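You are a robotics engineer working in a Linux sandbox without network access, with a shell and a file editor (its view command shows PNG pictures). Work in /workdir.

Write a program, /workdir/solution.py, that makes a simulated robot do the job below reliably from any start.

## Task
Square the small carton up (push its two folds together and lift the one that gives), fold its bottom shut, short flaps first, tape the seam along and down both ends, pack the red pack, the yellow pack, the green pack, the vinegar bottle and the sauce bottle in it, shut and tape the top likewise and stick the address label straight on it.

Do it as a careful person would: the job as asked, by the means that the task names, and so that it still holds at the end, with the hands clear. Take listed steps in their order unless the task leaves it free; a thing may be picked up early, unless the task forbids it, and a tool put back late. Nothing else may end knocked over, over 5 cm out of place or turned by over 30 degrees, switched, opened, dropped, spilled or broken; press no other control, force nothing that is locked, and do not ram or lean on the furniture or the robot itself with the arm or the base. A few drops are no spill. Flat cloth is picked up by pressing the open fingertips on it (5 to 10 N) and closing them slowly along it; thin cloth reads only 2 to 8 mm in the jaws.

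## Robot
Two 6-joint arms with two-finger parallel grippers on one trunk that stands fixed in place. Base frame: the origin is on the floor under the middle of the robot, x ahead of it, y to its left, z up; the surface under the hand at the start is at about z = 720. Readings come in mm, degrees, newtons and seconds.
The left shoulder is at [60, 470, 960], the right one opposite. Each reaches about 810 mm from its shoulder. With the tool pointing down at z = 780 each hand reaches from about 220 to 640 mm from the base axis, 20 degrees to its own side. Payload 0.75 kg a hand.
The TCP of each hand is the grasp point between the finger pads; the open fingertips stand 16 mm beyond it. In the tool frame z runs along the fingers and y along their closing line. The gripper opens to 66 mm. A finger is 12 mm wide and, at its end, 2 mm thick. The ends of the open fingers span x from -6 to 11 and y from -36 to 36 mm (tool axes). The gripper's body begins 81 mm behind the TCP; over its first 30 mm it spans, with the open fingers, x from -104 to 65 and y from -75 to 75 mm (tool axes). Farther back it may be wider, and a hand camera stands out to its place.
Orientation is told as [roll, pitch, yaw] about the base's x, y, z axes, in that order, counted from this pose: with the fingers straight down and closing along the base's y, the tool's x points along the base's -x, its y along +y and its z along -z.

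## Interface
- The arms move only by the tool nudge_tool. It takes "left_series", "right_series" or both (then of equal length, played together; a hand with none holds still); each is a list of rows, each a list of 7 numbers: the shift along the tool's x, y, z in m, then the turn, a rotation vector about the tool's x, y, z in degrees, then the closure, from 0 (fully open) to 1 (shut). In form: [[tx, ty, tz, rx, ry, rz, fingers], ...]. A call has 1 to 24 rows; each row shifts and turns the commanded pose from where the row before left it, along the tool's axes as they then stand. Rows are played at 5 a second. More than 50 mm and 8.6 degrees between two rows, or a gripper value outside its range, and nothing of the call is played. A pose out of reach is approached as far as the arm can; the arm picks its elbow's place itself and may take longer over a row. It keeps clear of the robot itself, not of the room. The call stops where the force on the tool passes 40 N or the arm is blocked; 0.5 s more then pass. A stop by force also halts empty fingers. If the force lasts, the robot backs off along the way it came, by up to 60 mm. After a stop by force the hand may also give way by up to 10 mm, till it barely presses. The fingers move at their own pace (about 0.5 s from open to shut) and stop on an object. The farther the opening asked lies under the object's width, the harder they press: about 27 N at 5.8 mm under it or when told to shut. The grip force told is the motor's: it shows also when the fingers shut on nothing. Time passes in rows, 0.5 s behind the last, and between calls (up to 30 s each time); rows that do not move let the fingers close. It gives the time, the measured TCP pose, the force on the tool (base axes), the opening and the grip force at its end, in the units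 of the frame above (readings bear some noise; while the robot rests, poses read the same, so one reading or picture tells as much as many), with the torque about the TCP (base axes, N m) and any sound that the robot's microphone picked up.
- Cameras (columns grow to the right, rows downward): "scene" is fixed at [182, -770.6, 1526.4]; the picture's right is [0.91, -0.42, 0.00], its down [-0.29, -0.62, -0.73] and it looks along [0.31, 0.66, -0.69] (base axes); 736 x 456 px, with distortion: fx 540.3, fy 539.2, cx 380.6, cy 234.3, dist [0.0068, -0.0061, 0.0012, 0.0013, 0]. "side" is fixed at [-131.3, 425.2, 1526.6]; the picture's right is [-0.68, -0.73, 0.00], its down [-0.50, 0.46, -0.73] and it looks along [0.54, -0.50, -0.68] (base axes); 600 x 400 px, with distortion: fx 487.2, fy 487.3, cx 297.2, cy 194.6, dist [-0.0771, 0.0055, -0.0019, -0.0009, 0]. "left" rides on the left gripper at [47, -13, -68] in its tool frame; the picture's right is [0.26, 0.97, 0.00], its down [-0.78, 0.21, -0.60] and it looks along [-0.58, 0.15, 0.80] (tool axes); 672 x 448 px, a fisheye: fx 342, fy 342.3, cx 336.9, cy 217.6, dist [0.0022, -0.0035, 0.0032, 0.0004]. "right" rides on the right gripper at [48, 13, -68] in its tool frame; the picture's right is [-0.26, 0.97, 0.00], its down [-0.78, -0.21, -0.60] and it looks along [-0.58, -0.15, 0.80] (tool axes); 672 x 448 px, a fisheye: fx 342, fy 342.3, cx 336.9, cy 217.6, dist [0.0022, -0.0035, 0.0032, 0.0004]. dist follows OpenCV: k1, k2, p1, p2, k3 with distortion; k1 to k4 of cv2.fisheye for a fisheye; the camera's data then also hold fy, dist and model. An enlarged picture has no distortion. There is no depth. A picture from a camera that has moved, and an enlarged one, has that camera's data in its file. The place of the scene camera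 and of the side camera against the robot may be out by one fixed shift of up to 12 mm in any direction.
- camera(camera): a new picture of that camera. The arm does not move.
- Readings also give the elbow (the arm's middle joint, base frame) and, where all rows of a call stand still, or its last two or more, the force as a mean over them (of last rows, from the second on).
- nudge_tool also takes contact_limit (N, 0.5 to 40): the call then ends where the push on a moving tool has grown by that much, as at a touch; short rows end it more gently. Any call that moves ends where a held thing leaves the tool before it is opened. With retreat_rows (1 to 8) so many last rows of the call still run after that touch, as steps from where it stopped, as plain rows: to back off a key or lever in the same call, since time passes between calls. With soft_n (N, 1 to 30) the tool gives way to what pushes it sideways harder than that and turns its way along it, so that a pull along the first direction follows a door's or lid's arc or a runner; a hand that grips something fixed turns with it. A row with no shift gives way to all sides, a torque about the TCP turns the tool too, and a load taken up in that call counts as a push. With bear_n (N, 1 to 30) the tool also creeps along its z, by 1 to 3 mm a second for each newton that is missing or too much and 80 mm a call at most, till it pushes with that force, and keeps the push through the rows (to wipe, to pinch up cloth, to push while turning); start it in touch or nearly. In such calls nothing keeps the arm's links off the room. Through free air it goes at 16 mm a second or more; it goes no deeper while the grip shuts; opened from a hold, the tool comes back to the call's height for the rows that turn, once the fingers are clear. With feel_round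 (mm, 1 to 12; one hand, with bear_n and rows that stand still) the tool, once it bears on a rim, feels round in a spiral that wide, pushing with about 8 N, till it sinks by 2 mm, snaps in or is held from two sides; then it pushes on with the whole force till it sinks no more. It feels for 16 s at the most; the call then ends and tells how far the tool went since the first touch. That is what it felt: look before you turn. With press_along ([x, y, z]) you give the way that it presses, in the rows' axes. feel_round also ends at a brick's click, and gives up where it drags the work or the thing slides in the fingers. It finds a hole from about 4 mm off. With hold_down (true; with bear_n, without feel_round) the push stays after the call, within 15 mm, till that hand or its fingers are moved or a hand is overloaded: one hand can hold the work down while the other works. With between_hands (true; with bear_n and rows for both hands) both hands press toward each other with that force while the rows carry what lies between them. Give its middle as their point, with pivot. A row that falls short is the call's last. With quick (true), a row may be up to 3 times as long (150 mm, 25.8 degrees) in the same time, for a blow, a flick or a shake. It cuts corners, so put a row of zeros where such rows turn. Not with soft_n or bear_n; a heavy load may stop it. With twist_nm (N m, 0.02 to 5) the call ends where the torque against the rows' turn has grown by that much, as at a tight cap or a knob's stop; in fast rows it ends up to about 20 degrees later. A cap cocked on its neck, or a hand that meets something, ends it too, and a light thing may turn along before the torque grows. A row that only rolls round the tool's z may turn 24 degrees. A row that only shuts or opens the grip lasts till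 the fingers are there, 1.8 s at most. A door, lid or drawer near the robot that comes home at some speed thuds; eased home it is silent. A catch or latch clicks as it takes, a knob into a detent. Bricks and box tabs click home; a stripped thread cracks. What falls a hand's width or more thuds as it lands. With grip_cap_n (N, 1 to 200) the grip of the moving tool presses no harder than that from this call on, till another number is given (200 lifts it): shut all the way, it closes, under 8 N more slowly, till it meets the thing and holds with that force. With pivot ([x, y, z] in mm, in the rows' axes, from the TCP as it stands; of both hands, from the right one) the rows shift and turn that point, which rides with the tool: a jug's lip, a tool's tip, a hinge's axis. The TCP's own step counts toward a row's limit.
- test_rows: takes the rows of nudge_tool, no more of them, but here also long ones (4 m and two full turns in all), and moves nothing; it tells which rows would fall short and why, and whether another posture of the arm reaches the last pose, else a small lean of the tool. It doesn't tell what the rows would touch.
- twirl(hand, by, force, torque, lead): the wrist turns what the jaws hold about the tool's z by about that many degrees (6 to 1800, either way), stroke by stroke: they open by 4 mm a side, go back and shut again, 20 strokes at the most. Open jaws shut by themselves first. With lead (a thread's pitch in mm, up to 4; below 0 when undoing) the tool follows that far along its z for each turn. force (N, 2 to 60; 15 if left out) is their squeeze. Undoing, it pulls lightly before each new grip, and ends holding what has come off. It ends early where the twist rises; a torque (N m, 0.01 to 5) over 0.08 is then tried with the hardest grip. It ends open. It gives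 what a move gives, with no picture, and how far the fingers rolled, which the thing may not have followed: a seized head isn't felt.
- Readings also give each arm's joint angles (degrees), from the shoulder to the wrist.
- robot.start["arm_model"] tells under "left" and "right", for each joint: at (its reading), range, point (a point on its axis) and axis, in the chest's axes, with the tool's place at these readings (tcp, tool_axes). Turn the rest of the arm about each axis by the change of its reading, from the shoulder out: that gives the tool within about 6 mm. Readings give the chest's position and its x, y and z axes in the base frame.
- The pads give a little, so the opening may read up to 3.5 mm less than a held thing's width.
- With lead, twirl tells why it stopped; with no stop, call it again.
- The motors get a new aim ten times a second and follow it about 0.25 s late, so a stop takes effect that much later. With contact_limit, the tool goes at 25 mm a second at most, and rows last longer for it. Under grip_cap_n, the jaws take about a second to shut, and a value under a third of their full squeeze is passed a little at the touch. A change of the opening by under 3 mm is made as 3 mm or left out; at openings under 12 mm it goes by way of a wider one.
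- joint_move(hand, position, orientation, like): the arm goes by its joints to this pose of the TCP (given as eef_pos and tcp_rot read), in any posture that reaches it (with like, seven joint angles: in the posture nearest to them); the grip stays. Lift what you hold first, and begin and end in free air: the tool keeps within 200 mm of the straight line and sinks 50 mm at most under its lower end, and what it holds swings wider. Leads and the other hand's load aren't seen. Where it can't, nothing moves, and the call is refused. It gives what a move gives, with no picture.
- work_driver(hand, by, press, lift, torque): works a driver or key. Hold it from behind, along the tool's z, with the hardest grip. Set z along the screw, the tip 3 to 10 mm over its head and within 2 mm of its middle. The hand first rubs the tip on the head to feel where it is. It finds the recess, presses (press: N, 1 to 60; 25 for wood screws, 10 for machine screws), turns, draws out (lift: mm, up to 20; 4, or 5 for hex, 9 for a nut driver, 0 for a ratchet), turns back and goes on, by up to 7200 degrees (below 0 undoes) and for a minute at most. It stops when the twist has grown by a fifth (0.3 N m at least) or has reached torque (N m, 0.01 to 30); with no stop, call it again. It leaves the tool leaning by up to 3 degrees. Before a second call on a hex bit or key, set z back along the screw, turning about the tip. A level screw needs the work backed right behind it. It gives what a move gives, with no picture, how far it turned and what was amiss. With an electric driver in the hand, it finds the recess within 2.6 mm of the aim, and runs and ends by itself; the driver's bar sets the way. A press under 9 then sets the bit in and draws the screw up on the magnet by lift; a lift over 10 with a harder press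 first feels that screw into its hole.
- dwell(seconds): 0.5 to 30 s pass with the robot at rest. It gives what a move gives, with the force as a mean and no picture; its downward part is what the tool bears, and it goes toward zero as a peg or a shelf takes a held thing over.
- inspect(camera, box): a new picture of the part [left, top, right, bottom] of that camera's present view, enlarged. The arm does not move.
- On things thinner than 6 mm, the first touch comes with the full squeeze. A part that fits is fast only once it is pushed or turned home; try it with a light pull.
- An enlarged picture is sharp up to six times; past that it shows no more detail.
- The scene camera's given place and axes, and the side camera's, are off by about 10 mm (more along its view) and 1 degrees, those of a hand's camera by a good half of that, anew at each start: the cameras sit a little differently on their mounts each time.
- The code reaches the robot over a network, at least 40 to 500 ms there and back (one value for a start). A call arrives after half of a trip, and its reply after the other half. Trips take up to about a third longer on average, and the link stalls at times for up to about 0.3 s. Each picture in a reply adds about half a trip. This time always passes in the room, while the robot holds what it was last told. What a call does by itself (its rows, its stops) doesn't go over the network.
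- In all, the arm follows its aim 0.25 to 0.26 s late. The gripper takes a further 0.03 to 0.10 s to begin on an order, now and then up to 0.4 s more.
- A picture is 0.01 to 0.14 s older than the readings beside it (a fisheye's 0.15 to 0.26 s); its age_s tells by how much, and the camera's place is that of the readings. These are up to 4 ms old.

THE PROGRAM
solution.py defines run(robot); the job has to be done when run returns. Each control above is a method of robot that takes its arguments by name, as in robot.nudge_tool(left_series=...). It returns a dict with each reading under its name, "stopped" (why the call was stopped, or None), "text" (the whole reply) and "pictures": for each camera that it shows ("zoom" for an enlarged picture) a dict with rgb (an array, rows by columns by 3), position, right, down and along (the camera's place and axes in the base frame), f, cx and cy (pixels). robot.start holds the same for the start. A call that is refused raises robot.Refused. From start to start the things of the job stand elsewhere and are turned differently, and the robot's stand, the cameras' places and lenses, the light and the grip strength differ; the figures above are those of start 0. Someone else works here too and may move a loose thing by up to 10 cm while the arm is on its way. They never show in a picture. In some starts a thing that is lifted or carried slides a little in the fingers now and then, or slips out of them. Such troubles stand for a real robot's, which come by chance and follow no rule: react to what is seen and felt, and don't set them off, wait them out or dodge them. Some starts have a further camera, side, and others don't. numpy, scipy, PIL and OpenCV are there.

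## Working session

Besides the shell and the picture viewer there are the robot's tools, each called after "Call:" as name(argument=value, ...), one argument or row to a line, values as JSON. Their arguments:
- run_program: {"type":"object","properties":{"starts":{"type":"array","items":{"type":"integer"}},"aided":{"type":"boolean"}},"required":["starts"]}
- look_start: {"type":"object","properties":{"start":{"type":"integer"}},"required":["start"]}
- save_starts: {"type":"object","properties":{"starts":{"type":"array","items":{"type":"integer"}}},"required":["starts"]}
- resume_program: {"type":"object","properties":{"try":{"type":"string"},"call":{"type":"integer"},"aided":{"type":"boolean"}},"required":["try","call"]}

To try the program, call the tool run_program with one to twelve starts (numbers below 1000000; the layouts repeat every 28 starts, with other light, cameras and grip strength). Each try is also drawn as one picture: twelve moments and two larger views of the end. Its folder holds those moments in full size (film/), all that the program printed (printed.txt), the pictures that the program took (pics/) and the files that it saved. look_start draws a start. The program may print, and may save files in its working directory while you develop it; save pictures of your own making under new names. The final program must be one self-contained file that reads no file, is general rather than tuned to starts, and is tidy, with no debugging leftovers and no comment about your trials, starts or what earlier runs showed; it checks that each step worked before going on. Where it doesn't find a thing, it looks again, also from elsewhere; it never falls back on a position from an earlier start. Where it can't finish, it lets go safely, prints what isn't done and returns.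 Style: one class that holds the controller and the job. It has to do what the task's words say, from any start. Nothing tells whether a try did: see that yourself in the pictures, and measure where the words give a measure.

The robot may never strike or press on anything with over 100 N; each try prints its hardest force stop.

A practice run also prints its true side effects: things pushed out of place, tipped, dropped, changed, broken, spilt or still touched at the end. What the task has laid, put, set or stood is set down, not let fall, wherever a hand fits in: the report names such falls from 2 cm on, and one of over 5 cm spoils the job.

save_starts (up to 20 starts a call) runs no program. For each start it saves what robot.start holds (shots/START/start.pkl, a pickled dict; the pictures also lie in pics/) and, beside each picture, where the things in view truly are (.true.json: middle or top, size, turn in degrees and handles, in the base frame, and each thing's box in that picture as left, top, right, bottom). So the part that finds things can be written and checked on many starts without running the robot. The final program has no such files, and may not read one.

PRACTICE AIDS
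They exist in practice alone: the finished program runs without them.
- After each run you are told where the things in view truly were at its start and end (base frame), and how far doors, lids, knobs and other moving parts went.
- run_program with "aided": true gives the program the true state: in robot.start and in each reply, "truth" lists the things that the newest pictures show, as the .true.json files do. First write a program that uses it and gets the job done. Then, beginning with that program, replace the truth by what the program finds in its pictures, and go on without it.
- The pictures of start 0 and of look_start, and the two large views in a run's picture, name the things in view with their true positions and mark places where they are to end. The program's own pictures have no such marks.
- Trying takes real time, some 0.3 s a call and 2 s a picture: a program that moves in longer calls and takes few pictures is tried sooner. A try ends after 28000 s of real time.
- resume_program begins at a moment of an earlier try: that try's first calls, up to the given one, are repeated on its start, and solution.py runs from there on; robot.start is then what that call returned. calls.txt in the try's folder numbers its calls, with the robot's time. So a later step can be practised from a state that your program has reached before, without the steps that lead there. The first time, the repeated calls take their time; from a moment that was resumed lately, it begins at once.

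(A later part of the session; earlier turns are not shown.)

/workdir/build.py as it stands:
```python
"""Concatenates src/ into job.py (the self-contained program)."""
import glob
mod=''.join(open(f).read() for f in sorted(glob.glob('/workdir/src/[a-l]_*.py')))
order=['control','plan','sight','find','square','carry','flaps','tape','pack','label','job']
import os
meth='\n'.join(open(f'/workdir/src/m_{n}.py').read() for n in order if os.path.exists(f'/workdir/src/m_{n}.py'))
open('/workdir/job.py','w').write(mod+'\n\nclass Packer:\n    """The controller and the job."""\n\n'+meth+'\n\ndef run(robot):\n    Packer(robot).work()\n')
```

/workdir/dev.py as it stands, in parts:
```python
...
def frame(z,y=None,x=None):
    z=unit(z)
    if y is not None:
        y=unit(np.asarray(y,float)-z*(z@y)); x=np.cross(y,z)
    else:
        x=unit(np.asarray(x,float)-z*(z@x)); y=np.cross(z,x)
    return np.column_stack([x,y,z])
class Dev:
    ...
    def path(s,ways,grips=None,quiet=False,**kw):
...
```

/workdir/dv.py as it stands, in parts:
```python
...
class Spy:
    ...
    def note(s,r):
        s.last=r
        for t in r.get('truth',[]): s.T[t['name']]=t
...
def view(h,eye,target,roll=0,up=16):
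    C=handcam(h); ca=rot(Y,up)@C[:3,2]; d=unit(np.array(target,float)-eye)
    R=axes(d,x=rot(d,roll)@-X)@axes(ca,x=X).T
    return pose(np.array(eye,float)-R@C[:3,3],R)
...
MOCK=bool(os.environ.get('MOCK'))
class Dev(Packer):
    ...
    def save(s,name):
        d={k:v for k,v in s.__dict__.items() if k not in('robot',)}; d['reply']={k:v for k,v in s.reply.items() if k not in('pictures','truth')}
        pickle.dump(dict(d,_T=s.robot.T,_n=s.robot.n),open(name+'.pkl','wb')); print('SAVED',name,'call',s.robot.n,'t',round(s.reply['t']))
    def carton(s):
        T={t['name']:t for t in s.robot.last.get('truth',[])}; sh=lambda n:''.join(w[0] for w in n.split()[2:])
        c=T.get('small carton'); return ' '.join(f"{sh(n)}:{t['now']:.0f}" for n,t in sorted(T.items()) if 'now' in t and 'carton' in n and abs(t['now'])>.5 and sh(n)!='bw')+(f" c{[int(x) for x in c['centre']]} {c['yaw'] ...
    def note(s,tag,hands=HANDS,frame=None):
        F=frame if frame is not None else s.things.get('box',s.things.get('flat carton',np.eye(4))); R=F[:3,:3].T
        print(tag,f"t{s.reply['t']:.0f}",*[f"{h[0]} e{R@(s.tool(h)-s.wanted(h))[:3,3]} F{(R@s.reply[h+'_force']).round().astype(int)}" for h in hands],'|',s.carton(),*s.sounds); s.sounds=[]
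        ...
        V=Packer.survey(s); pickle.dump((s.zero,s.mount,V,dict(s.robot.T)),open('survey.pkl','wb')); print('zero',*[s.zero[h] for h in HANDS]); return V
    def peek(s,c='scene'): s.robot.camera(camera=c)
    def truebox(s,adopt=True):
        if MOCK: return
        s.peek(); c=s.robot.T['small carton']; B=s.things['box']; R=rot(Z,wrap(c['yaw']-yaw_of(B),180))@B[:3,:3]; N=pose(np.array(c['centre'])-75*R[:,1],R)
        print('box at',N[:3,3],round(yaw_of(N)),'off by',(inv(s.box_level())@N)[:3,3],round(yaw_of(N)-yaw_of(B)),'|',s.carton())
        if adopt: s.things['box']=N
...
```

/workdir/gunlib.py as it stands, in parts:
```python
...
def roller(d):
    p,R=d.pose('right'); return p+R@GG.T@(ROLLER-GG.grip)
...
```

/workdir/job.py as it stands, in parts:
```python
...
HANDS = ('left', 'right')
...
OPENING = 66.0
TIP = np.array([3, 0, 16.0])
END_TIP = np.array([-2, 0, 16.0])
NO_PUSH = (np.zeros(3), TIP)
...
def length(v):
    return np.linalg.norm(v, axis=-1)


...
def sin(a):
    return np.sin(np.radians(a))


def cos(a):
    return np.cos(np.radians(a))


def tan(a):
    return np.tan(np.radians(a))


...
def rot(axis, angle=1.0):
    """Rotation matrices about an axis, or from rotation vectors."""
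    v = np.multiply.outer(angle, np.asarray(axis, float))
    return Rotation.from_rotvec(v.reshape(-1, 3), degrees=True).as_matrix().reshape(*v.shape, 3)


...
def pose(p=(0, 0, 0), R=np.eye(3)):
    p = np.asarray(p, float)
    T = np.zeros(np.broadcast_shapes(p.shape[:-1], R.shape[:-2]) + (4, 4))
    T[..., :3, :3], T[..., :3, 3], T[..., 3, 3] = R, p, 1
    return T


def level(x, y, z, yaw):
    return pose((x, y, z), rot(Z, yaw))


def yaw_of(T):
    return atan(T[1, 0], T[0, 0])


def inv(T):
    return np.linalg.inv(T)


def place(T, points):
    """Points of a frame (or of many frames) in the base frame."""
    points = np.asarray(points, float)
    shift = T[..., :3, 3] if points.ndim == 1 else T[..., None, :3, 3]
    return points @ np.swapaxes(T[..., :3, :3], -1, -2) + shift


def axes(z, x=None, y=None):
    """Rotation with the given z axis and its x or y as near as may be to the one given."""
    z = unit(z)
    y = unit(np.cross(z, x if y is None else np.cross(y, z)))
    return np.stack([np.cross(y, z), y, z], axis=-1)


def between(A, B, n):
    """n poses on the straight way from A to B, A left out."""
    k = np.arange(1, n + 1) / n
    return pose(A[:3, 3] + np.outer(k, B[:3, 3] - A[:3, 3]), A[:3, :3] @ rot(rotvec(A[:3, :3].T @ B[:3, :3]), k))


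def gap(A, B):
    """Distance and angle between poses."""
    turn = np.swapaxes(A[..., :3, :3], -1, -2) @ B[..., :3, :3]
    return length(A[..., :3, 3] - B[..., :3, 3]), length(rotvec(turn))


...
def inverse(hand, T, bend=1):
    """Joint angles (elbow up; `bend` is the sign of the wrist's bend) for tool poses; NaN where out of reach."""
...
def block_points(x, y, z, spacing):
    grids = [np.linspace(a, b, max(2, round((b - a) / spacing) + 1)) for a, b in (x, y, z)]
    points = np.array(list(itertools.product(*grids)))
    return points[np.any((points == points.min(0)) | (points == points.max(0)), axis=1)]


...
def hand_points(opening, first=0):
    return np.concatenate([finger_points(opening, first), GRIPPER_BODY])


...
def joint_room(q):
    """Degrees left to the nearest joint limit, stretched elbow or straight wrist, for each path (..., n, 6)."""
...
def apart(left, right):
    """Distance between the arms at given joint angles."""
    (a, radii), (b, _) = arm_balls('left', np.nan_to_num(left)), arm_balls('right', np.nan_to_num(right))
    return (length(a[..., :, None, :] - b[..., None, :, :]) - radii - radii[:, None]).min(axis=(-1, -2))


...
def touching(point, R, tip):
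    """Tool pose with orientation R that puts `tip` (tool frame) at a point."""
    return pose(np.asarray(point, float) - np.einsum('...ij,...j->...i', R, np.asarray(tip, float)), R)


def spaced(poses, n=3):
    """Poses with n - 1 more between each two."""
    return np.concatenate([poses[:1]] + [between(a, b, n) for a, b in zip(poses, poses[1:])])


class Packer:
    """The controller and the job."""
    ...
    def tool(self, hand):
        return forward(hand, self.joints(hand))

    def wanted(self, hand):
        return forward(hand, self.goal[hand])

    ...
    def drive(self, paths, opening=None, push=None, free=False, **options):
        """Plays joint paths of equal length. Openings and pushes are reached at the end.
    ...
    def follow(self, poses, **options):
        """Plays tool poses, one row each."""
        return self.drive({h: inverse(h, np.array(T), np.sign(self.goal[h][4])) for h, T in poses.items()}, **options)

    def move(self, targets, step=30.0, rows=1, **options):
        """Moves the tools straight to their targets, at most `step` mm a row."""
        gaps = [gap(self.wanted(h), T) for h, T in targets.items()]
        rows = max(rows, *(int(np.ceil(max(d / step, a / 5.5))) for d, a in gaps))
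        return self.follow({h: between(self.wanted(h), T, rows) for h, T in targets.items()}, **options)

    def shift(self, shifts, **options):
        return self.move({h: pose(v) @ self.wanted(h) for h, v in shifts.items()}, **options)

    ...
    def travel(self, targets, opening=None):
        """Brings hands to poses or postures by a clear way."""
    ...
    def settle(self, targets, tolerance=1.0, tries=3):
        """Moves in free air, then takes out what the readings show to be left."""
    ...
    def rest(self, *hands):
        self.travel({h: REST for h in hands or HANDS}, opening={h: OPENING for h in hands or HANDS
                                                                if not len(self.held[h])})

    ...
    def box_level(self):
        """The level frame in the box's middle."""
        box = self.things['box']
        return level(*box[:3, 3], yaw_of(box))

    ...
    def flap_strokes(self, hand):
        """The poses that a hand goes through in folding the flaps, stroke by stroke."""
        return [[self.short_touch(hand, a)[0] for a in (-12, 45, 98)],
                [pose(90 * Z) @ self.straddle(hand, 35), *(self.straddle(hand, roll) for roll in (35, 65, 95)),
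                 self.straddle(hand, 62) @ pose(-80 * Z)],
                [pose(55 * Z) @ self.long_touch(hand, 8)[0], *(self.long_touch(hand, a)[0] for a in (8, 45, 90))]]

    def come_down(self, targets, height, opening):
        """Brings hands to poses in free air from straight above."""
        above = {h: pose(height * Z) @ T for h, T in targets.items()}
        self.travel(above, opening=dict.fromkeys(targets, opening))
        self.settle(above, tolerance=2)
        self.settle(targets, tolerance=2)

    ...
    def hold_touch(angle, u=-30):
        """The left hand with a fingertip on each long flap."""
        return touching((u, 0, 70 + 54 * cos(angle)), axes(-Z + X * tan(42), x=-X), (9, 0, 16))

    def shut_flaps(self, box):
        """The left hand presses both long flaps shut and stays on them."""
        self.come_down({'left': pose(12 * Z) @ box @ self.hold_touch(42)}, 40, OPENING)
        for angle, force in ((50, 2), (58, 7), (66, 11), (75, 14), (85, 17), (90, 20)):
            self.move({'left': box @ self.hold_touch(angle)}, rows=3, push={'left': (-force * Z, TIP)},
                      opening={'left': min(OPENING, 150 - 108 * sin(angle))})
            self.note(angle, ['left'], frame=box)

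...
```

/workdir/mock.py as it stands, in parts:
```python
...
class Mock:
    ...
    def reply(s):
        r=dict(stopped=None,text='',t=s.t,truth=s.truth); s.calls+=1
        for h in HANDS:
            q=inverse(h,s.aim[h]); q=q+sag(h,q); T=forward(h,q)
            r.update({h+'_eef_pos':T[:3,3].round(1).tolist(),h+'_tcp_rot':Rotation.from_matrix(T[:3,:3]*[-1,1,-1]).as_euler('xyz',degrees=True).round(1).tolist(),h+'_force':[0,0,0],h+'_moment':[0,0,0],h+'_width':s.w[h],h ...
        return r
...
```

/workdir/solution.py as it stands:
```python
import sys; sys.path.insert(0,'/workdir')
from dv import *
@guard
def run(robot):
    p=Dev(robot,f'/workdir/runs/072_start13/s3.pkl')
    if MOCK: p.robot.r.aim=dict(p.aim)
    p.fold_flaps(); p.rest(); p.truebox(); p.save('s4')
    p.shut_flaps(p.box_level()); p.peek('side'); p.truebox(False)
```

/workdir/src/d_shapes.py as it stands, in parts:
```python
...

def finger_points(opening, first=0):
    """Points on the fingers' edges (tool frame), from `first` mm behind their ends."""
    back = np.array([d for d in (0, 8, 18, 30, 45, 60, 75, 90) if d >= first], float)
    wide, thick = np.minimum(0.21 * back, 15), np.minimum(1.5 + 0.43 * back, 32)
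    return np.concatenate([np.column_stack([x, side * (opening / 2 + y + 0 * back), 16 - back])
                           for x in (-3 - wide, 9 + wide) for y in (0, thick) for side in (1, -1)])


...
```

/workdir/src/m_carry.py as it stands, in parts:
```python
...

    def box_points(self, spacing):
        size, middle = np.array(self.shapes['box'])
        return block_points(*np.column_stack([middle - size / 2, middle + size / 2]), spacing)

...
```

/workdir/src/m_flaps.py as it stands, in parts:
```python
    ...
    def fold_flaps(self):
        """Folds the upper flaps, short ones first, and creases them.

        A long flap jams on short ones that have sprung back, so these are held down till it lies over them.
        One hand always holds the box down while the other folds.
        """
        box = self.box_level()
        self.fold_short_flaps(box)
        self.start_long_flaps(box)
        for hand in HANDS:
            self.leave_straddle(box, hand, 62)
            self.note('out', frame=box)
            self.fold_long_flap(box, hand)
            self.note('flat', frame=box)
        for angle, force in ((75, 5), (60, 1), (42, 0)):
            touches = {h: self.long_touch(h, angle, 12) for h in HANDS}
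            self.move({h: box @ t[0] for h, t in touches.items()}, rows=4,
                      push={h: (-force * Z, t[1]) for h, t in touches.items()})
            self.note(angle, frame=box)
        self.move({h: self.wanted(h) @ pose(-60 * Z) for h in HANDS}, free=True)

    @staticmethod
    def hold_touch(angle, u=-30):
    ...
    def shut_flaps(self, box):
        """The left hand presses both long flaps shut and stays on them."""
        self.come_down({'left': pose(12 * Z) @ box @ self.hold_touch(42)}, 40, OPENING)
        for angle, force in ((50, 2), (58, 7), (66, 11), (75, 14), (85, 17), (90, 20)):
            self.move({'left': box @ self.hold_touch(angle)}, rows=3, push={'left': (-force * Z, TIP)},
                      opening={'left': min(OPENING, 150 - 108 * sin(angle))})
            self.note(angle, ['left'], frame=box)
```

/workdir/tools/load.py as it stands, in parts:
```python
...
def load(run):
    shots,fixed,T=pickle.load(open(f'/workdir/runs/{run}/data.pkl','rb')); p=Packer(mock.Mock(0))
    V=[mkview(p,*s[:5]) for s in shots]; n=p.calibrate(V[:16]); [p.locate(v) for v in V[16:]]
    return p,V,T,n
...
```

```bash
cd /workdir; cat runs/054_start13/solution.py | head -60; cat tools/views.py | head -30; cat tools/montage.py; ls runs/060_start13/pics runs/054_start13/pics
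```

```text
import sys,os; sys.path.insert(0,'/workdir')
from gunlib import *
def run(robot):
    tolog(); d=Bot(robot); look(d); look(d,'side')
    c,U,W=boxpose(d); print(c,U)
    movebox(d,c,np.degrees(np.arctan2(U[1],U[0])),(370,-100),-32,ll=35,dl=(20,20),lr=35,dr=(20,25))
    park(d)
    d.jmove('right',np.array([430,-560,900.]),R0); d.cam('right'); gunintool(d)
    grab(d)
    pickle.dump((d.state(),),open('/workdir/st054.pkl','wb'))
import sys; sys.path.insert(0,'/workdir/src')
from a_base import *
np.set_printoptions(precision=2,suppress=True,linewidth=160)
rng=np.random.default_rng(1)
def camT(h):
    s=SIDE[h]; return pose([47,-13*s,-68],np.column_stack([unit([.26*s,.97,0]),unit([-.78,.21*s,-.6]),unit([-.58,.15*s,.8])]))
def view(h,eye,target,roll,up=16):
    C=camT(h); ca=rot(Y,up)@C[:3,2]; d=unit(np.array(target,float)-eye)
    R=axes(d,x=rot(d,roll)@-X)@axes(ca,x=X).T
    return pose(eye-R@C[:3,3],R)
def ok(h,q):
    P,L,T=chain(h,q)
    return np.isfinite(q).all() and (q>LOW+12).all() and (q<HIGH-12).all() and q[2]>30 and q[4]>28 and abs(q[3])<100 and abs(q[5])<130 and T[2,3]>945 and 230<T[0,3]<560 and P[3,2]>1040 and P[3,0]>170 and P[3,0]<600
def Jv(h,q):
    T=forward(h,q); pc=(T@camT(h))[:3,3]; R=T[:3,:3]; J=np.zeros((6,31)); o=0 if h=='left' else 12
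    J[:,o:o+6]=jacobian(h,q,pc); J[:3,o+6:o+9]=R; J[3:,o+9:o+12]=R
    J[:3,24:27]=np.eye(3); J[:3,27:30]=np.radians(np.cross(np.eye(3),pc-[450,0,720]).T); J[3:,27:30]=np.eye(3); J[:3,30]=(pc-[450,0,720])/100
    return J/np.array([1.2]*3+[.17]*3)[:,None]
cand=[]
for h in HANDS:
    s=SIDE[h]
    while sum(c[0]==h for c in cand)<1500:
        tg=np.array([rng.uniform(400,560),rng.uniform(-150,300) if s>0 else rng.uniform(-480,-20),730]); eye=tg+unit([rng.uniform(-.6,.3),rng.uniform(-.6,.7)*s,1])*rng.uniform(300,460)
        q=inverse(h,view(h,eye,tg,rng.uniform(-80,80)))
        if ok(h,q): cand.append((h,q,Jv(h,q),tg,eye))
must=[('left',[300,330,1130],[430,300,730],0),('left',[470,200,1060],[500,260,780],0),('left',[320,80,1120],[420,-60,730],0),
      ('right',[380,-400,1100],[480,-430,750],0),('right',[420,-560,1050],[500,-550,730],0),('right',[350,-130,1180],[420,-100,730],0)]
fixed=[]
for h,e,t,r in must:
    q=inverse(h,view(h,np.array(e,float),t,r)); print(h,q,ok(h,q),forward(h,q)[:3,3]); fixed.append((h,q,Jv(h,q),t,e))
import sys
from PIL import Image, ImageDraw
def montage(files, out, cols=2, scale=1.0, labels=None):
    ims=[Image.open(f).convert('RGB') if isinstance(f,str) else Image.fromarray(f) for f in files]
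    ims=[i.resize((int(i.width*scale),int(i.height*scale)),Image.LANCZOS) for i in ims]
    w=max(i.width for i in ims);h=max(i.height for i in ims)
    rows=(len(ims)+cols-1)//cols
    M=Image.new('RGB',(w*cols,h*rows))
    for k,i in enumerate(ims):
        d=ImageDraw.Draw(i)
        t=labels[k] if labels else (files[k][-40:] if isinstance(files[k],str) else str(k))
        d.rectangle([0,0,6*len(t)+4,12],fill=(0,0,0)); d.text((2,0),t,fill=(255,255,0))
        M.paste(i,((k%cols)*w,(k//cols)*h))
    M.save(out)
if __name__=='__main__':
    montage(sys.argv[4:],sys.argv[1],int(sys.argv[2]),float(sys.argv[3]))
runs/054_start13/pics:
225_scene.json
225_scene.png
226_scene.json
226_scene.png
227_side.json
227_side.png
233_scene.json
233_scene.png
236_scene.json
236_scene.png
239_scene.json
239_scene.png
241_scene.json
241_scene.png
246_right.json
246_right.png
253_right.json
253_right.png
255_right.json
255_right.png
256_scene.json
256_scene.png

runs/060_start13/pics:
260_scene.json
260_scene.png
261_scene.json
261_scene.png
262_side.json
262_side.png
270_side.json
270_side.png
271_scene.json
271_scene.png
272_side.json
272_side.png
276_side.json
276_side.png
278_side.json
278_side.png
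280_side.json
280_side.png
282_side.json
282_side.png
284_side.json
284_side.png
287_side.json
287_side.png
289_side.json
289_side.png
291_side.json
291_side.png
293_side.json
293_side.png
295_side.json
295_side.png
296_zoom.json
296_zoom.png
298_side.json
298_side.png
300_side.json
300_side.png
302_side.json
302_side.png
304_side.json
304_side.png
310_side.json
310_side.png
311_zoom.json
311_zoom.png
313_side.json
313_side.png
315_side.json
315_side.png
317_side.json
317_side.png
319_side.json
319_side.png
320_zoom.json
320_zoom.png
322_side.json
322_side.png
324_side.json
324_side.png
326_side.json
326_side.png
327_zoom.json
327_zoom.png
330_side.json
330_side.png
332_side.json
332_side.png
334_side.json
334_side.png
336_side.json
336_side.png
338_side.json
338_side.png
339_zoom.json
339_zoom.png
341_side.json
341_side.png
343_side.json
343_side.png
345_side.json
345_side.png
347_side.json
347_side.png
354_side.json
354_side.png
```

```bash
cd /workdir; python3 tools/montage.py view/m.png 2 0.9 runs/054_start13/pics/246_right.png runs/054_start13/pics/255_right.png runs/060_start13/pics/302_side.png runs/060_start13/pics/334_side.png
```

```text
(no output)
```

View /workdir/view/m.png

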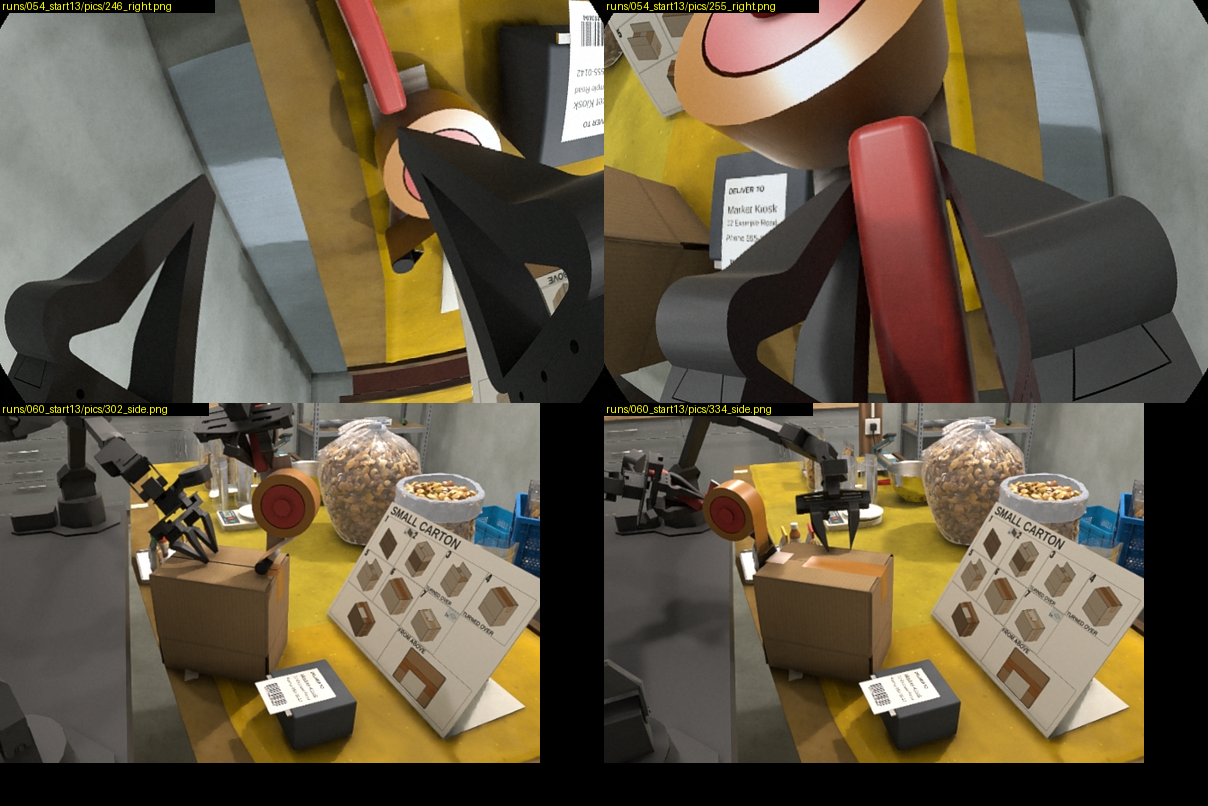

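```bash
cd /workdir; cat >> src/b_const.py <<'E'

# The tape gun lies on its side; x runs from the handle to the roller.
GUN_POINTS = np.concatenate([block_points((-153, -22), (-29, -5), (14, 44), 30),
                             block_points((110, 153), (-62, -15), (0, 58), 30),
                             [(40 + 55 * cos(a), 7.5 + 55 * sin(a), z) for a in range(0, 360, 30) for z in (0, 56)]])
ROLLER = np.array([140.5, -49.5, 29])
# The roller's way round the box: u, z, the handle's slope, and the push along u and z.
TAPE_WAY = np.array([(175, 130, 82, 0, 0), (150, 18, 82, 0, 0), (130, 18, 82, 0, 0), (124.5, 18, 82, -9, 0),
                     (124.5, 58, 82, -9, 0), (124, 72, 82, -5, -1), (118, 81, 82, -2, -5), (102, 83, 82, 0, -9),
                     (25, 83, 76, 0, -9),
                     (-96, 83, 38, 0, -9), (-112, 83, 34, 1, -6), (-122, 78, 32, 5, -3), (-124.5, 64, 30, 9, 0),
                     (-124.5, 14, 30, 9, 0), (-135, 14, 30, 0, 0), (-175, 20, 32, 0, 0), (-185, 130, 45, 0, 0)])
E
cat > src/m_tape.py <<'E'
    # ------------------------------------------------------------------ taping

    @staticmethod
    def gun_grip(lean):
        """Tool pose in the gun's frame. The gun's weight turns it in the jaws till its tail rests on the hand."""
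        return pose((-42, -14, 25), axes((sin(lean), 0, -cos(lean)), y=-Y))

    @staticmethod
    def gun_on_box(way):
        """Poses of the gun in the box's level frame along rows of the roller's way."""
        way = np.asarray(way, float)
        return touching(np.outer(way[:, 0], X) + np.outer(way[:, 1], Z), rot(Y, way[:, 2]) @ rot(X, 90), ROLLER)

    @staticmethod
    def side_hold():
        """The left hand on the far flap, clear of the gun."""
        inward = rot(Z, -58) @ X
        return touching((10, 56, 70), axes(inward - Z, x=-inward), (9, 0, 16))
E
python3 build.py; cat > /tmp/t8.py <<'E'
import sys; sys.path.insert(0,'/workdir')
from dv import *
p=Packer.__new__(Packer)
def rooms(x,y,yaw,z,way=TAPE_WAY):
    B=level(x,y,z,yaw); r={}
    for h in HANDS: r[h[0]]=min(joint_room(inverse(h,B@spaced(np.array(st)))) for st in p.flap_strokes(h))
    r['hold']=min(joint_room(inverse('left',B@np.array([pose(50*Z)@p.hold_touch(42),p.hold_touch(90),p.side_hold(),pose(40*Z)@p.side_hold()]))),99)
    r['tape']=joint_room(inverse('right',B@spaced(p.gun_on_box(way))@p.gun_grip(52)))
    return r
if __name__=='__main__':
  for z in (864,792):
    print('z',z)
    for yaw in (-46,-41,-36,-30):
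        for x in (330,355,380):
            print(yaw,x,' | '.join(' '.join(f'{v:3.0f}' for v in rooms(x,y,yaw,z).values()) for y in (-60,-90,-120,-150)))
  for z in (864,792):
    B=level(355,-105,z,-41); print(np.c_[TAPE_WAY[:,:3],inverse('right',B@p.gun_on_box(TAPE_WAY)@p.gun_grip(52))].round().astype(int))
E
python3 /tmp/t8.py
```

```text
Traceback (most recent call last):
  File "/tmp/t8.py", line 2, in <module>
    from dv import *
  File "/workdir/dv.py", line 5, in <module>
    import job
  File "/workdir/job.py", line 208, in <module>
    GUN_POINTS = np.concatenate([block_points((-153, -22), (-29, -5), (14, 44), 30),
                                 ^^^^^^^^^^^^
NameError: name 'block_points' is not defined
```

```bash
cd /workdir; python3 - <<'E'
s=open('src/b_const.py').read()
a=s.index("GUN_POINTS"); b=s.index("ROLLER =")
g=s[a:b]; s=s[:a]+s[b:]; open('src/b_const.py','w').write(s)
d=open('src/d_shapes.py').read()
d=d.replace("\n\n\ndef finger_points","\n"+g+"\n\ndef finger_points"); open('src/d_shapes.py','w').write(d)
E
python3 build.py; python3 /tmp/t8.py
```

```text
z 864
-46 330   8  24 -25 -99 |  10  22 -19 -99 |  11  20 -12 -99 |  13  18  -4 -99
-46 355   5  22 -18 -99 |   7  20 -13 -99 |   9  18  -6 -99 |  10  16 -99 -99
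-46 380   2  19 -11 -99 |   4  17  -6 -99 |   6  15   1 -99 | -99  13 -99 -99
-41 330  16  19 -31 -99 |  17  17 -24 -99 |  19  16 -17 -99 |  20  14  -9  22
-41 355  13  16 -25 -99 |  14  14 -19 -99 |  16  13 -12 -99 |  17  11  -3  25
-41 380  10  12 -19 -99 |  11  11 -13 -99 |  13  10  -6  -1 |  10   8 -99  28
-36 330  23  13 -35 -99 |  24  12 -28 -99 |  25  11 -20  24 |  26   9 -11  28
-36 355  20  10 -30 -99 |  21   9 -23 -99 |  22   7 -15  28 |  24   6  -7  31
-36 380  17   5 -25 -99 |  18   4 -18   5 |  20   3 -10  30 |  17   2  -1  34
-30 330  25   6 -37   3 |  28   5 -29  29 |  32   4 -20  32 |  25   3 -11  33
-30 355  26   1 -33  12 |  29   1 -25  32 |  30  -0 -17  35 |  22  -1  -7  36
-30 380  25 -99 -29  17 |  26 -99 -21  26 |  28  -7 -13  32 |  14  -7 -99  37
z 792
-46 330  10  31 -51 -99 |  11  29 -41 -99 |  12  27 -31 -99 |  13  26 -21  16
-46 355   7  28 -42 -99 |   8  26 -33 -99 |   9  25 -24   4 |  10  23 -13  17
-46 380   4  25 -33 -99 |   5  24 -24 -99 |   6  22 -15   8 |   7  20 -99  18
-41 330  16  26 -57 -99 |  17  24 -47 -99 |  18  23 -37  16 |  20  21 -26  22
-41 355  13  22 -50 -99 |  14  21 -40   5 |  16  20 -30  18 |  17  18 -20  23
-41 380  10  19 -42 -99 |  11  18 -33   9 |  13  16 -23  19 |  14  15 -12  25
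-36 330  14  20 -61 -99 |  18  19 -51  17 |  21  18 -40  24 |  24  17 -29  24
-36 355  16  16 -55   7 |  20  16 -45  19 |  22  14 -34  25 |  21  13 -23  26
-36 380  17  12 -48  11 |  18  11 -38  20 |  20  10 -28  27 |  18   9 -17  27
-30 330  14  13 -63  20 |  17  12 -52  26 |  21  12 -41  26 |  22  11 -29  27
-30 355  15   8 -58  21 |  19   8 -47  28 |  23   7 -36  28 |  20   7 -25  29
-30 380  17 -99 -52  23 |  21   1 -42  29 |  25   2 -31  30 |  17   1 -20  31
[[                 175                  130                   82                   26                    6                   68                    8
                    68                  -26]
 [                 150                   18                   82                   30                    2                   94                    8
                    45                  -25]
 [                 130                   18                   82                   33                    1                   95                    5
                    45                  -21]
 [                 124                   18                   82                   34                    1                   96                    5
                    45                  -20]
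 [                 124                   58                   82                   34                    1                   89                    4
                    52                  -19]
 [                 124                   72                   82                   34                    1                   86                    4
                    55                  -19]
 [                 118                   81                   82                   35                    1                   84                    3
                    57                  -18]
 [                 102                   83                   82                   37                    0                   85                    1
                    57                  -15]
 [                  25                   83                   76                   55                   -1                   87                  -18
                    58                    6]
 [                 -96                   83                   38                   95                   30                   61                  -61
                    90                   27]
 [                -112                   83                   34                   97                   36                   54                  -64
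                    94                   25]
 [                -122                   78                   32                   98                   40                   50                  -65
                    96                   24]
 [                -124                   64                   30                   99                   42                   50                  -66
                    96                   25]
 [                -124                   14                   30                   99                   44                   57                  -66
                    93                   33]
 [                -135                   14                   30                  100                   46                   53                  -66
                    94                   31]
 [                -175                   20                   32                  102                   55                   34                  -65
                   100                   24]
 [                -185                  130                   45 -9223372036854775808 -9223372036854775808 -9223372036854775808 -9223372036854775808
  -9223372036854775808 -9223372036854775808]]
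[[ 175  130   82   26    4   85   10   54  -28]
 [ 150   18   82   30    6  104   11   32  -29]
 [ 130   18   82   33    4  106    7   32  -24]
 [ 124   18   82   34    4  106    6   31  -22]
 [ 124   58   82   34    2  101    5   39  -21]
 [ 124   72   82   34    2   99    5   41  -20]
 [ 118   81   82   35    1   98    4   43  -19]
 [ 102   83   82   37    0   98    2   43  -15]
 [  25   83   76   55   -1  100  -21   45   12]
 [ -96   83   38   95   32   72  -61   84   38]
 [-112   83   34   97   38   64  -63   89   36]
 [-122   78   32   98   42   60  -64   91   35]
 [-124   64   30   99   45   59  -66   92   36]
 [-124   14   30   99   49   62  -66   89   42]
 [-135   14   30  100   51   58  -65   90   40]
 [-175   20   32  102   57   43  -64   95   34]
 [-185  130   45   99   43   37  -57   97   25]]/tmp/t8.py:17: RuntimeWarning: invalid value encountered in cast
  B=level(355,-105,z,-41); print(np.c_[TAPE_WAY[:,:3],inverse('right',B@p.gun_on_box(TAPE_WAY)@p.gun_grip(52))].round().astype(int))
```

```bash
cd /workdir; sed -i 's/(-135, 14, 30, 0, 0), (-175, 20, 32, 0, 0), (-185, 130, 45, 0, 0)\])/(-135, 14, 30, 0, 0), (-165, 20, 30, 0, 0), (-160, 115, 30, 0, 0)])/' src/b_const.py; python3 build.py; cat > /tmp/t9.py <<'E'
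import sys; sys.path.insert(0,'/workdir'); sys.path.insert(0,'/tmp')
from t8 import *
for z in (864,792):
    B=level(355,-115,z,-39)
    print('hold',inverse('left',B@np.array([pose(50*Z)@p.hold_touch(42),p.hold_touch(90)])).round())
    print('side',inverse('left',B@np.array([p.side_hold(),pose(40*Z)@p.side_hold()])).round())
    print('tape',joint_room(inverse('right',B@spaced(p.gun_on_box(TAPE_WAY))@p.gun_grip(52))))
G=p.gun_on_box(TAPE_WAY); G=spaced(G[8:],6); TR=G@p.gun_grip(52)
PR=np.concatenate([place(G,GUN_POINTS),place(TR,hand_points(22))],1)
res=[]
for az in (-40,-55,-70,-85,-100):
  for lean in (25,35,45,55):
    for spin in (0,45,90,135,180,225,270,315):
      for u in (-20,20,50):
        n=rot(Z,az)@X; R=axes(n*tan(lean)-Z,x=-n)@rot(Z,spin)
        if spin%180: tip=np.array([3,0,16.])
        else: tip=np.array([3,0,16.])
        op=66 if spin%180==0 else 0
        T=touching((u,56,70),R,tip); jr=99; ap=99
        for z in (864,792):
            B=level(355,-115,z,-39); ql=inverse('left',B@np.array([T,pose(40*Z)@T])); jr=min(jr,joint_room(ql))
            if jr>5: ap=min(ap,apart(ql[0],inverse('right',B@TR)).min())
        if jr>10:
            d=length(place(T,hand_points(op))[:,None]-PR.reshape(-1,3)).min()
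            res.append((min(jr*1.5,d,ap),az,lean,spin,u,round(jr),round(d),round(ap)))
for r in sorted(res)[::-1][:25]: print(r[1:])
print([r[1:] for r in sorted(res)[::-1] if r[3]%180==0][:10])
E
python3 /tmp/t9.py
```

```text
hold [[ 71.  31.  58. -25.  56.  40.]
 [ 71.  34.  71. -32.  43.  49.]]
side [[ 49.  41.  59.  41.  54. -66.]
 [ 49.  40.  54.  38.  59. -60.]]
tape 19.25551472509798
hold [[ 71.  33.  69. -30.  45.  47.]
 [ 71.  39.  76. -39.  34.  59.]]
side [[ 49.  46.  65.  47.  47. -75.]
 [ 49.  43.  62.  43.  50. -70.]]
tape 19.638987657053377
(-55, 55, 135, 50, 19, 27, 81)
(-55, 55, 315, 50, 18, 27, 79)
(-55, 55, 315, -20, 30, 27, 70)
(-55, 55, 135, -20, 30, 27, 71)
(-70, 55, 135, -20, 25, 26, 85)
(-70, 55, 315, -20, 24, 26, 83)
(-55, 55, 315, 20, 24, 25, 75)
(-55, 55, 135, 20, 25, 25, 77)
(-70, 55, 270, -20, 24, 25, 85)
(-70, 45, 270, -20, 25, 25, 69)
(-70, 55, 135, 20, 17, 26, 90)
(-70, 45, 315, -20, 25, 25, 67)
(-70, 45, 135, -20, 25, 25, 68)
(-70, 45, 135, 20, 16, 25, 74)
(-55, 55, 270, 50, 18, 24, 87)
(-55, 55, 270, -20, 30, 24, 79)
(-55, 45, 270, 50, 16, 24, 71)
(-85, 45, 45, -20, 17, 24, 53)
(-85, 45, 135, -20, 17, 24, 79)
(-70, 55, 225, -20, 24, 24, 88)
(-70, 55, 45, -20, 25, 24, 59)
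(-55, 55, 45, 50, 19, 24, 46)
(-55, 55, 225, 50, 18, 24, 85)
(-55, 45, 270, -20, 31, 24, 64)
(-85, 45, 315, -20, 16, 24, 71)
[(-85, 55, 180, -20, 15, 21, 92), (-85, 55, 0, -20, 15, 21, 67), (-85, 45, 0, -20, 16, 20, 40), (-85, 45, 180, -20, 16, 20, 74), (-70, 55, 0, 20, 16, 14, 66), (-70, 55, 180, 20, 16, 14, 92), (-70, 55, 0, -20, 25, 14, 63), (-70, 55, 180, -20, 25, 14, 87), (-70, 45, 180, -20, 25, 14, 72), (-70, 45, 0, -20, 25, 14, 38)]
```

```bash
cd /workdir; python3 - <<'E'
s=open('src/m_tape.py').read()
a=s.index("    @staticmethod\n    def side_hold")
s=s[:a]+'''    @staticmethod
    def side_hold():
        """The left hand on the far flap, clear of the gun."""
        inward = rot(Z, -80) @ X
        return touching((-15, 57, 70), axes(inward * tan(42) - Z, x=inward), END_TIP)

    def take_gun(self):
        """Picks the gun up with the right hand and returns the tool's pose in the gun's frame."""
        gun = self.things['gun']
        self.come_down({'right': gun @ self.gun_grip(48)}, 70, OPENING)
        self.drive({'right': [self.goal['right']] * 5}, opening={'right': 0})
        grip = self.gun_grip(52)
        self.load['right'] = (3.7, place(inv(grip), (25, -5, 29)))
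        self.shift({'right': 40 * Z}, step=6)
        self.shift({'right': 60 * Z}, step=15)
        self.held['right'] = place(inv(grip), GUN_POINTS)
        del self.things['gun']
        return grip

    def return_gun(self, home, grip):
        self.travel({'right': pose(90 * Z) @ home @ grip})
        self.settle({'right': pose(12 * Z) @ home @ grip}, tolerance=2)
        self.move({'right': home @ grip}, rows=4)
        self.load['right'], self.held['right'] = (0.0, np.zeros(3)), np.zeros((0, 3))
        self.move({'right': home @ grip}, rows=2)
        self.drive({'right': [self.goal['right']] * 4}, opening={'right': OPENING})
        self.shift({'right': 70 * Z}, step=15)
        self.things['gun'] = home

    def roll_tape(self, box, grip, way):
        """Runs the roller along part of its way, while the left hand takes half of its thrust."""
        roller = place(inv(grip), ROLLER)
        for stop in way:
            force = box[:3, :3] @ [stop[3], 0, stop[4]]
            target = box @ self.gun_on_box([stop])[0] @ grip
            start = self.wanted('right') @ pose(roller)
            rows = max(3, int(gap(start, target @ pose(roller))[0] / (9 if force.any() else 20)))
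            self.follow({'right': between(start, target @ pose(roller), rows) @ pose(-roller),
                         'left': [self.wanted('left')] * rows},
                        push={'right': (force, roller), 'left': (-20 * Z - force * [0.5, 0.5, 0], TIP)})
            self.gunnote(stop, box, grip)

    def tape_seam(self):
        """Holds the long flaps shut and tapes up one end, along the seam and down the other end."""
        home = self.things['gun']
        grip = self.take_gun()
        box = self.box_level()
        self.gunnote('taken', box, grip)
        self.shut_flaps(box)
        self.travel({'right': box @ self.gun_on_box(TAPE_WAY)[0] @ grip})
        self.roll_tape(box, grip, TAPE_WAY[1:9])
        self.shift({'left': 8 * Z}, rows=4, push={'left': NO_PUSH})
        self.shift({'left': 30 * Z}, opening={'left': OPENING})
        self.move({'left': pose(35 * Z) @ box @ self.side_hold()}, free=True)
        self.move({'left': box @ self.side_hold()}, rows=5)
        self.move({'left': box @ self.side_hold()}, rows=3, push={'left': (-20 * Z, TIP)})
        self.roll_tape(box, grip, TAPE_WAY[9:])
        self.shift({'left': 8 * Z}, rows=4, push={'left': NO_PUSH})
        self.shift({'left': 50 * Z})
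        self.rest('left')
        self.return_gun(home, grip)
'''
open('src/m_tape.py','w').write(s)
s=open('src/b_const.py').read()
s=s.replace("-9, 0)","-8, 0)").replace("0, -9)","0, -8)").replace("30, 9, 0)","30, 8, 0)").replace("(25, 83, 76","(40, 83, 78")
open('src/b_const.py','w').write(s)
s=open('dv.py').read()
s=s.replace("    def peek(s","""    def gunnote(s,tag,box,grip):
        s.peek('side' if 'side' in s.robot.start['pictures'] else 'scene'); T={t['name']:t for t in s.robot.last.get('truth',[])}; g=T.get('red tape gun'); t=s.tool('right'); R=box[:3,:3].T
        print(tag,f"t{s.reply['t']:.0f} roller",place(inv(box)@t@inv(grip),ROLLER),'F',(R@s.reply['right_force']).round().astype(int),'w',s.reply['right_width'],*(['gun',R@(g['centre']-place(t@inv(grip),(0,0,29))),g['tilt']] if g else []),'|',s.carton(),*s.sounds); s.sounds=[]
    def peek(s""")
open('dv.py','w').write(s)
E
python3 build.py; cat > solution.py <<'E'
import sys; sys.path.insert(0,'/workdir')
from dv import *
@guard
def run(robot):
    p=Dev(robot,f'/workdir/runs/078_start13/s4.pkl')
    if MOCK: p.robot.r.aim=dict(p.aim)
    print(p.things['gun'][:3,3],yaw_of(p.things['gun']),p.robot.T.get('red tape gun'))
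    p.tape_seam(); p.rest(); p.truebox(); p.save('s5'); p.peek('side')
    B=p.box_level(); p.travel({'left':view('left',place(B,(-270,60,170)),place(B,(-110,0,40)))}); p.peek('left')
E
python3 mock.py 13 | cut -c1-150 | grep -v "^[0-9][0-9] t"
```

```text
[ 492. -480.  720.] 10.999999999999998 {'name': 'red tape gun', 'centre': [492.0, -480.0, 749.0], 'size': [307.0, 125.0, 58.0], 'yaw': 11.0, 'tilt': 0
taken t19 roller [468.4 -92.1 -16.4] F [0 0 0] w 0.0 | lw:2 rw:2 c[396, 50, 722] -91 0
[150.  18.  82.   0.   0.] t49 roller [149.   -0.1  19.4] F [0 0 0] w 0.0 | lw:2 rw:2 c[396, 50, 722] -91 0
[130.  18.  82.   0.   0.] t50 roller [129.1   0.   20.1] F [0 0 0] w 0.0 | lw:2 rw:2 c[396, 50, 722] -91 0
[124.5  18.   82.   -8.    0. ] t51 roller [84.4  4.5 19.4] F [0 0 0] w 0.0 | lw:2 rw:2 c[396, 50, 722] -91 0
[124.5  58.   82.   -8.    0. ] t52 roller [83.6  7.9 66.3] F [0 0 0] w 0.0 | lw:2 rw:2 c[396, 50, 722] -91 0
[124.  72.  82.  -5.  -1.] t53 roller [98.1  5.2 76.2] F [0 0 0] w 0.0 | lw:2 rw:2 c[396, 50, 722] -91 0
[118.  81.  82.  -2.  -5.] t54 roller [107.3   0.1  82.5] F [0 0 0] w 0.0 | lw:2 rw:2 c[396, 50, 722] -91 0
[102.  83.  82.   0.  -8.] t56 roller [100.3  -9.4  73.3] F [0 0 0] w 0.0 | lw:2 rw:2 c[396, 50, 722] -91 0
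[40. 83. 78.  0. -8.] t57 roller [39.2 -9.4 71. ] F [0 0 0] w 0.0 | lw:2 rw:2 c[396, 50, 722] -91 0
Traceback (most recent call last):
  File "/workdir/dv.py", line 68, in run
    try: f(robot)
         ~^^^^^^^
  File "/workdir/solution.py", line 8, in run
    p.tape_seam(); p.rest(); p.truebox(); p.save('s5'); p.peek('side')
    ~~~~~~~~~~~^^
  File "/workdir/job.py", line 1112, in tape_seam
    self.move({'left': pose(35 * Z) @ box @ self.side_hold()}, free=True)
    ~~~~~~~~~^^^^^^^^^^^^^^^^^^^^^^^^^^^^^^^^^^^^^^^^^^^^^^^^^^^^^^^^^^^^
  File "/workdir/job.py", line 510, in move
    return self.follow({h: between(self.wanted(h), T, rows) for h, T in targets.items()}, **options)
           ~~~~~~~~~~~^^^^^^^^^^^^^^^^^^^^^^^^^^^^^^^^^^^^^^^^^^^^^^^^^^^^^^^^^^^^^^^^^^^^^^^^^^^^^^
  File "/workdir/job.py", line 504, in follow
    return self.drive({h: inverse(h, np.array(T), np.sign(self.goal[h][4])) for h, T in poses.items()}, **options)
           ~~~~~~~~~~^^^^^^^^^^^^^^^^^^^^^^^^^^^^^^^^^^^^^^^^^^^^^^^^^^^^^^^^^^^^^^^^^^^^^^^^^^^^^^^^^^^^^^^^^^^^^
  File "/workdir/job.py", line 470, in drive
    raise Trouble(f'a pose is out of the {hand} arm\'s reach')
job.Trouble: a pose is out of the left arm's reach
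start 13 calls 43 pics 9 t 59
```

```bash
cd /workdir; python3 - <<'E'
s=open('src/m_carry.py').read()
s=s.replace('''    def box_points(self''','''    def shape_end(self, height):
        """Notes how far the box's upper end now stands above its middle."""
        (long, wide, tall), (_, _, middle) = self.shapes['box']
        up = np.sign(self.things['box'][2, 2])
        depth = tall / 2 - up * middle
        self.shapes['box'] = ((long, wide, height + depth), (0, 0, up * (height - depth) / 2))

    def box_points(self''')
open('src/m_carry.py','w').write(s)
s=open('src/m_flaps.py').read()
s=s.replace("""        self.move({h: self.wanted(h) @ pose(-60 * Z) for h in HANDS}, free=True)
""","""        self.move({h: self.wanted(h) @ pose(-60 * Z) for h in HANDS}, free=True)
        self.shape_end(122)
""")
s=s.replace("            self.note(angle, ['left'], frame=box)\n","        self.shape_end(72)\n") if s.rstrip().endswith("self.note(angle, ['left'], frame=box)") else s
open('src/m_flaps.py','w').write(s)
s=open('src/m_tape.py').read()
s=s.replace("""        self.move({'left': pose(35 * Z) @ box @ self.side_hold()}, free=True)
""","""        self.travel({'left': pose(35 * Z) @ box @ self.side_hold()})
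""")
open('src/m_tape.py','w').write(s)
E
tail -8 src/m_flaps.py; python3 build.py; sed -i 's/^    print(p.things.*/    p.shape_end(122)/' solution.py
python3 mock.py 13 | cut -c1-150 | tail -14;  cat > /tmp/t9.py <<'E'
import sys; sys.path.insert(0,'/workdir'); sys.path.insert(0,'/tmp')
from t8 import *
for z in (864,792):
    B=level(363,-115,z,-43)
    print('hold',inverse('left',B@np.array([pose(50*Z)@p.hold_touch(42),p.hold_touch(90)])).round())
    print('side',inverse('left',B@np.array([p.side_hold(),pose(40*Z)@p.side_hold()])).round())
    print('tape',joint_room(inverse('right',B@spaced(p.gun_on_box(TAPE_WAY))@p.gun_grip(52))))
E
python3 /tmp/t9.py
```

```text
    def shut_flaps(self, box):
        """The left hand presses both long flaps shut and stays on them."""
        self.come_down({'left': pose(12 * Z) @ box @ self.hold_touch(42)}, 40, OPENING)
        for angle, force in ((50, 2), (58, 7), (66, 11), (75, 14), (85, 17), (90, 20)):
            self.move({'left': box @ self.hold_touch(angle)}, rows=3, push={'left': (-force * Z, TIP)},
                      opening={'left': min(OPENING, 150 - 108 * sin(angle))})
        self.shape_end(72)
Traceback (most recent call last):
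  File "/workdir/dv.py", line 68, in run
    try: f(robot)
         ~^^^^^^^
  File "/workdir/solution.py", line 8, in run
    p.tape_seam(); p.rest(); p.truebox(); p.save('s5'); p.peek('side')
    ~~~~~~~~~~~^^
  File "/workdir/job.py", line 1120, in tape_seam
    self.travel({'left': pose(35 * Z) @ box @ self.side_hold()})
    ~~~~~~~~~~~^^^^^^^^^^^^^^^^^^^^^^^^^^^^^^^^^^^^^^^^^^^^^^^^^
  File "/workdir/job.py", line 574, in travel
    raise Trouble('a place is out of reach')
job.Trouble: a place is out of reach
start 13 calls 42 pics 9 t 57
hold [[ 69.  31.  59. -21.  54.  33.]
 [ 69.  33.  72. -28.  39.  42.]]
side [[ 45.  56.  31.  41.  84. 101.]
 [ nan  nan  nan  nan  nan  nan]]
tape -99.0
hold [[ 69.  32.  70. -26.  42.  40.]
 [ 69.  39.  77. -36.  30.  52.]]
side [[45. 57. 42. 43. 75. 93.]
 [45. 56. 37. 42. 80. 97.]]
tape 12.91456732914807
```

```bash
cd /workdir; python3 - <<'E'
s=open('src/m_tape.py').read()
s=s.replace('''        inward = rot(Z, -80) @ X
        return touching((-15, 57, 70), axes(inward * tan(42) - Z, x=inward), END_TIP)''','''        inward = rot(Z, -58) @ X
        return touching((-15, 56, 70), axes(inward - Z, x=-inward), (9, 0, 16))''')
s=s.replace("self.shift({'left': 30 * Z}, opening={'left': OPENING})","self.shift({'left': 30 * Z}, opening={'left': 16})")
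s=s.replace("""TAPE_WAY[9:])
""","""TAPE_WAY[9:])
        for k in range(3):
            self.shift({'right': box[:3, :3] @ (0, -25, 20)}, step=10)
            self.gunnote('away', box, grip)
""")
open('src/m_tape.py','w').write(s)
E
sed -i 's/(-135, 14, 30, 0, 0), (-165, 20, 30, 0, 0), (-160, 115, 30, 0, 0)\])/(-135, 14, 30, 0, 0), (-160, 10, 30, 0, 0)])/' src/b_const.py
python3 build.py; python3 mock.py 13 | cut -c1-150 | tail -8; python3 /tmp/t9.py | grep tape
```

```text
    ~~~~~~~~~~~~~~~^^^^^^^^^^^^
  File "/workdir/job.py", line 1087, in return_gun
    self.travel({'right': pose(90 * Z) @ home @ grip})
    ~~~~~~~~~~~^^^^^^^^^^^^^^^^^^^^^^^^^^^^^^^^^^^^^^^
  File "/workdir/job.py", line 580, in travel
    raise Trouble('no clear way for the ' + next(iter(postures)) + ' arm')
job.Trouble: no clear way for the right arm
start 13 calls 58 pics 19 t 83
tape 17.298563960378587
tape 13.461016154309306
```

```bash
cd /workdir; python3 - <<'E'
s=open('src/m_tape.py').read()
s=s.replace("""        self.rest('left')
        self.return_gun""","""        self.rest('left')
        for T in self.gun_on_box([(-130, 125, 30), (0, 140, 65), (120, 140, 82)]):
            self.move({'right': box @ pose(-70 * Y) @ T @ grip}, free=True)
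        self.return_gun""")
open('src/m_tape.py','w').write(s)
E
python3 build.py; python3 mock.py 13 | cut -c1-150 | tail -4
```

```text
away t76 roller [-157.7  -52.2   56.4] F [0 0 0] w 0.0 | lw:2 rw:2 c[396, 50, 722] -91 0
away t77 roller [-157.4  -77.3   76. ] F [0 0 0] w 0.0 | lw:2 rw:2 c[396, 50, 722] -91 0
SAVED s5 call 267 t 114
start 13 calls 75 pics 21 t 118
```

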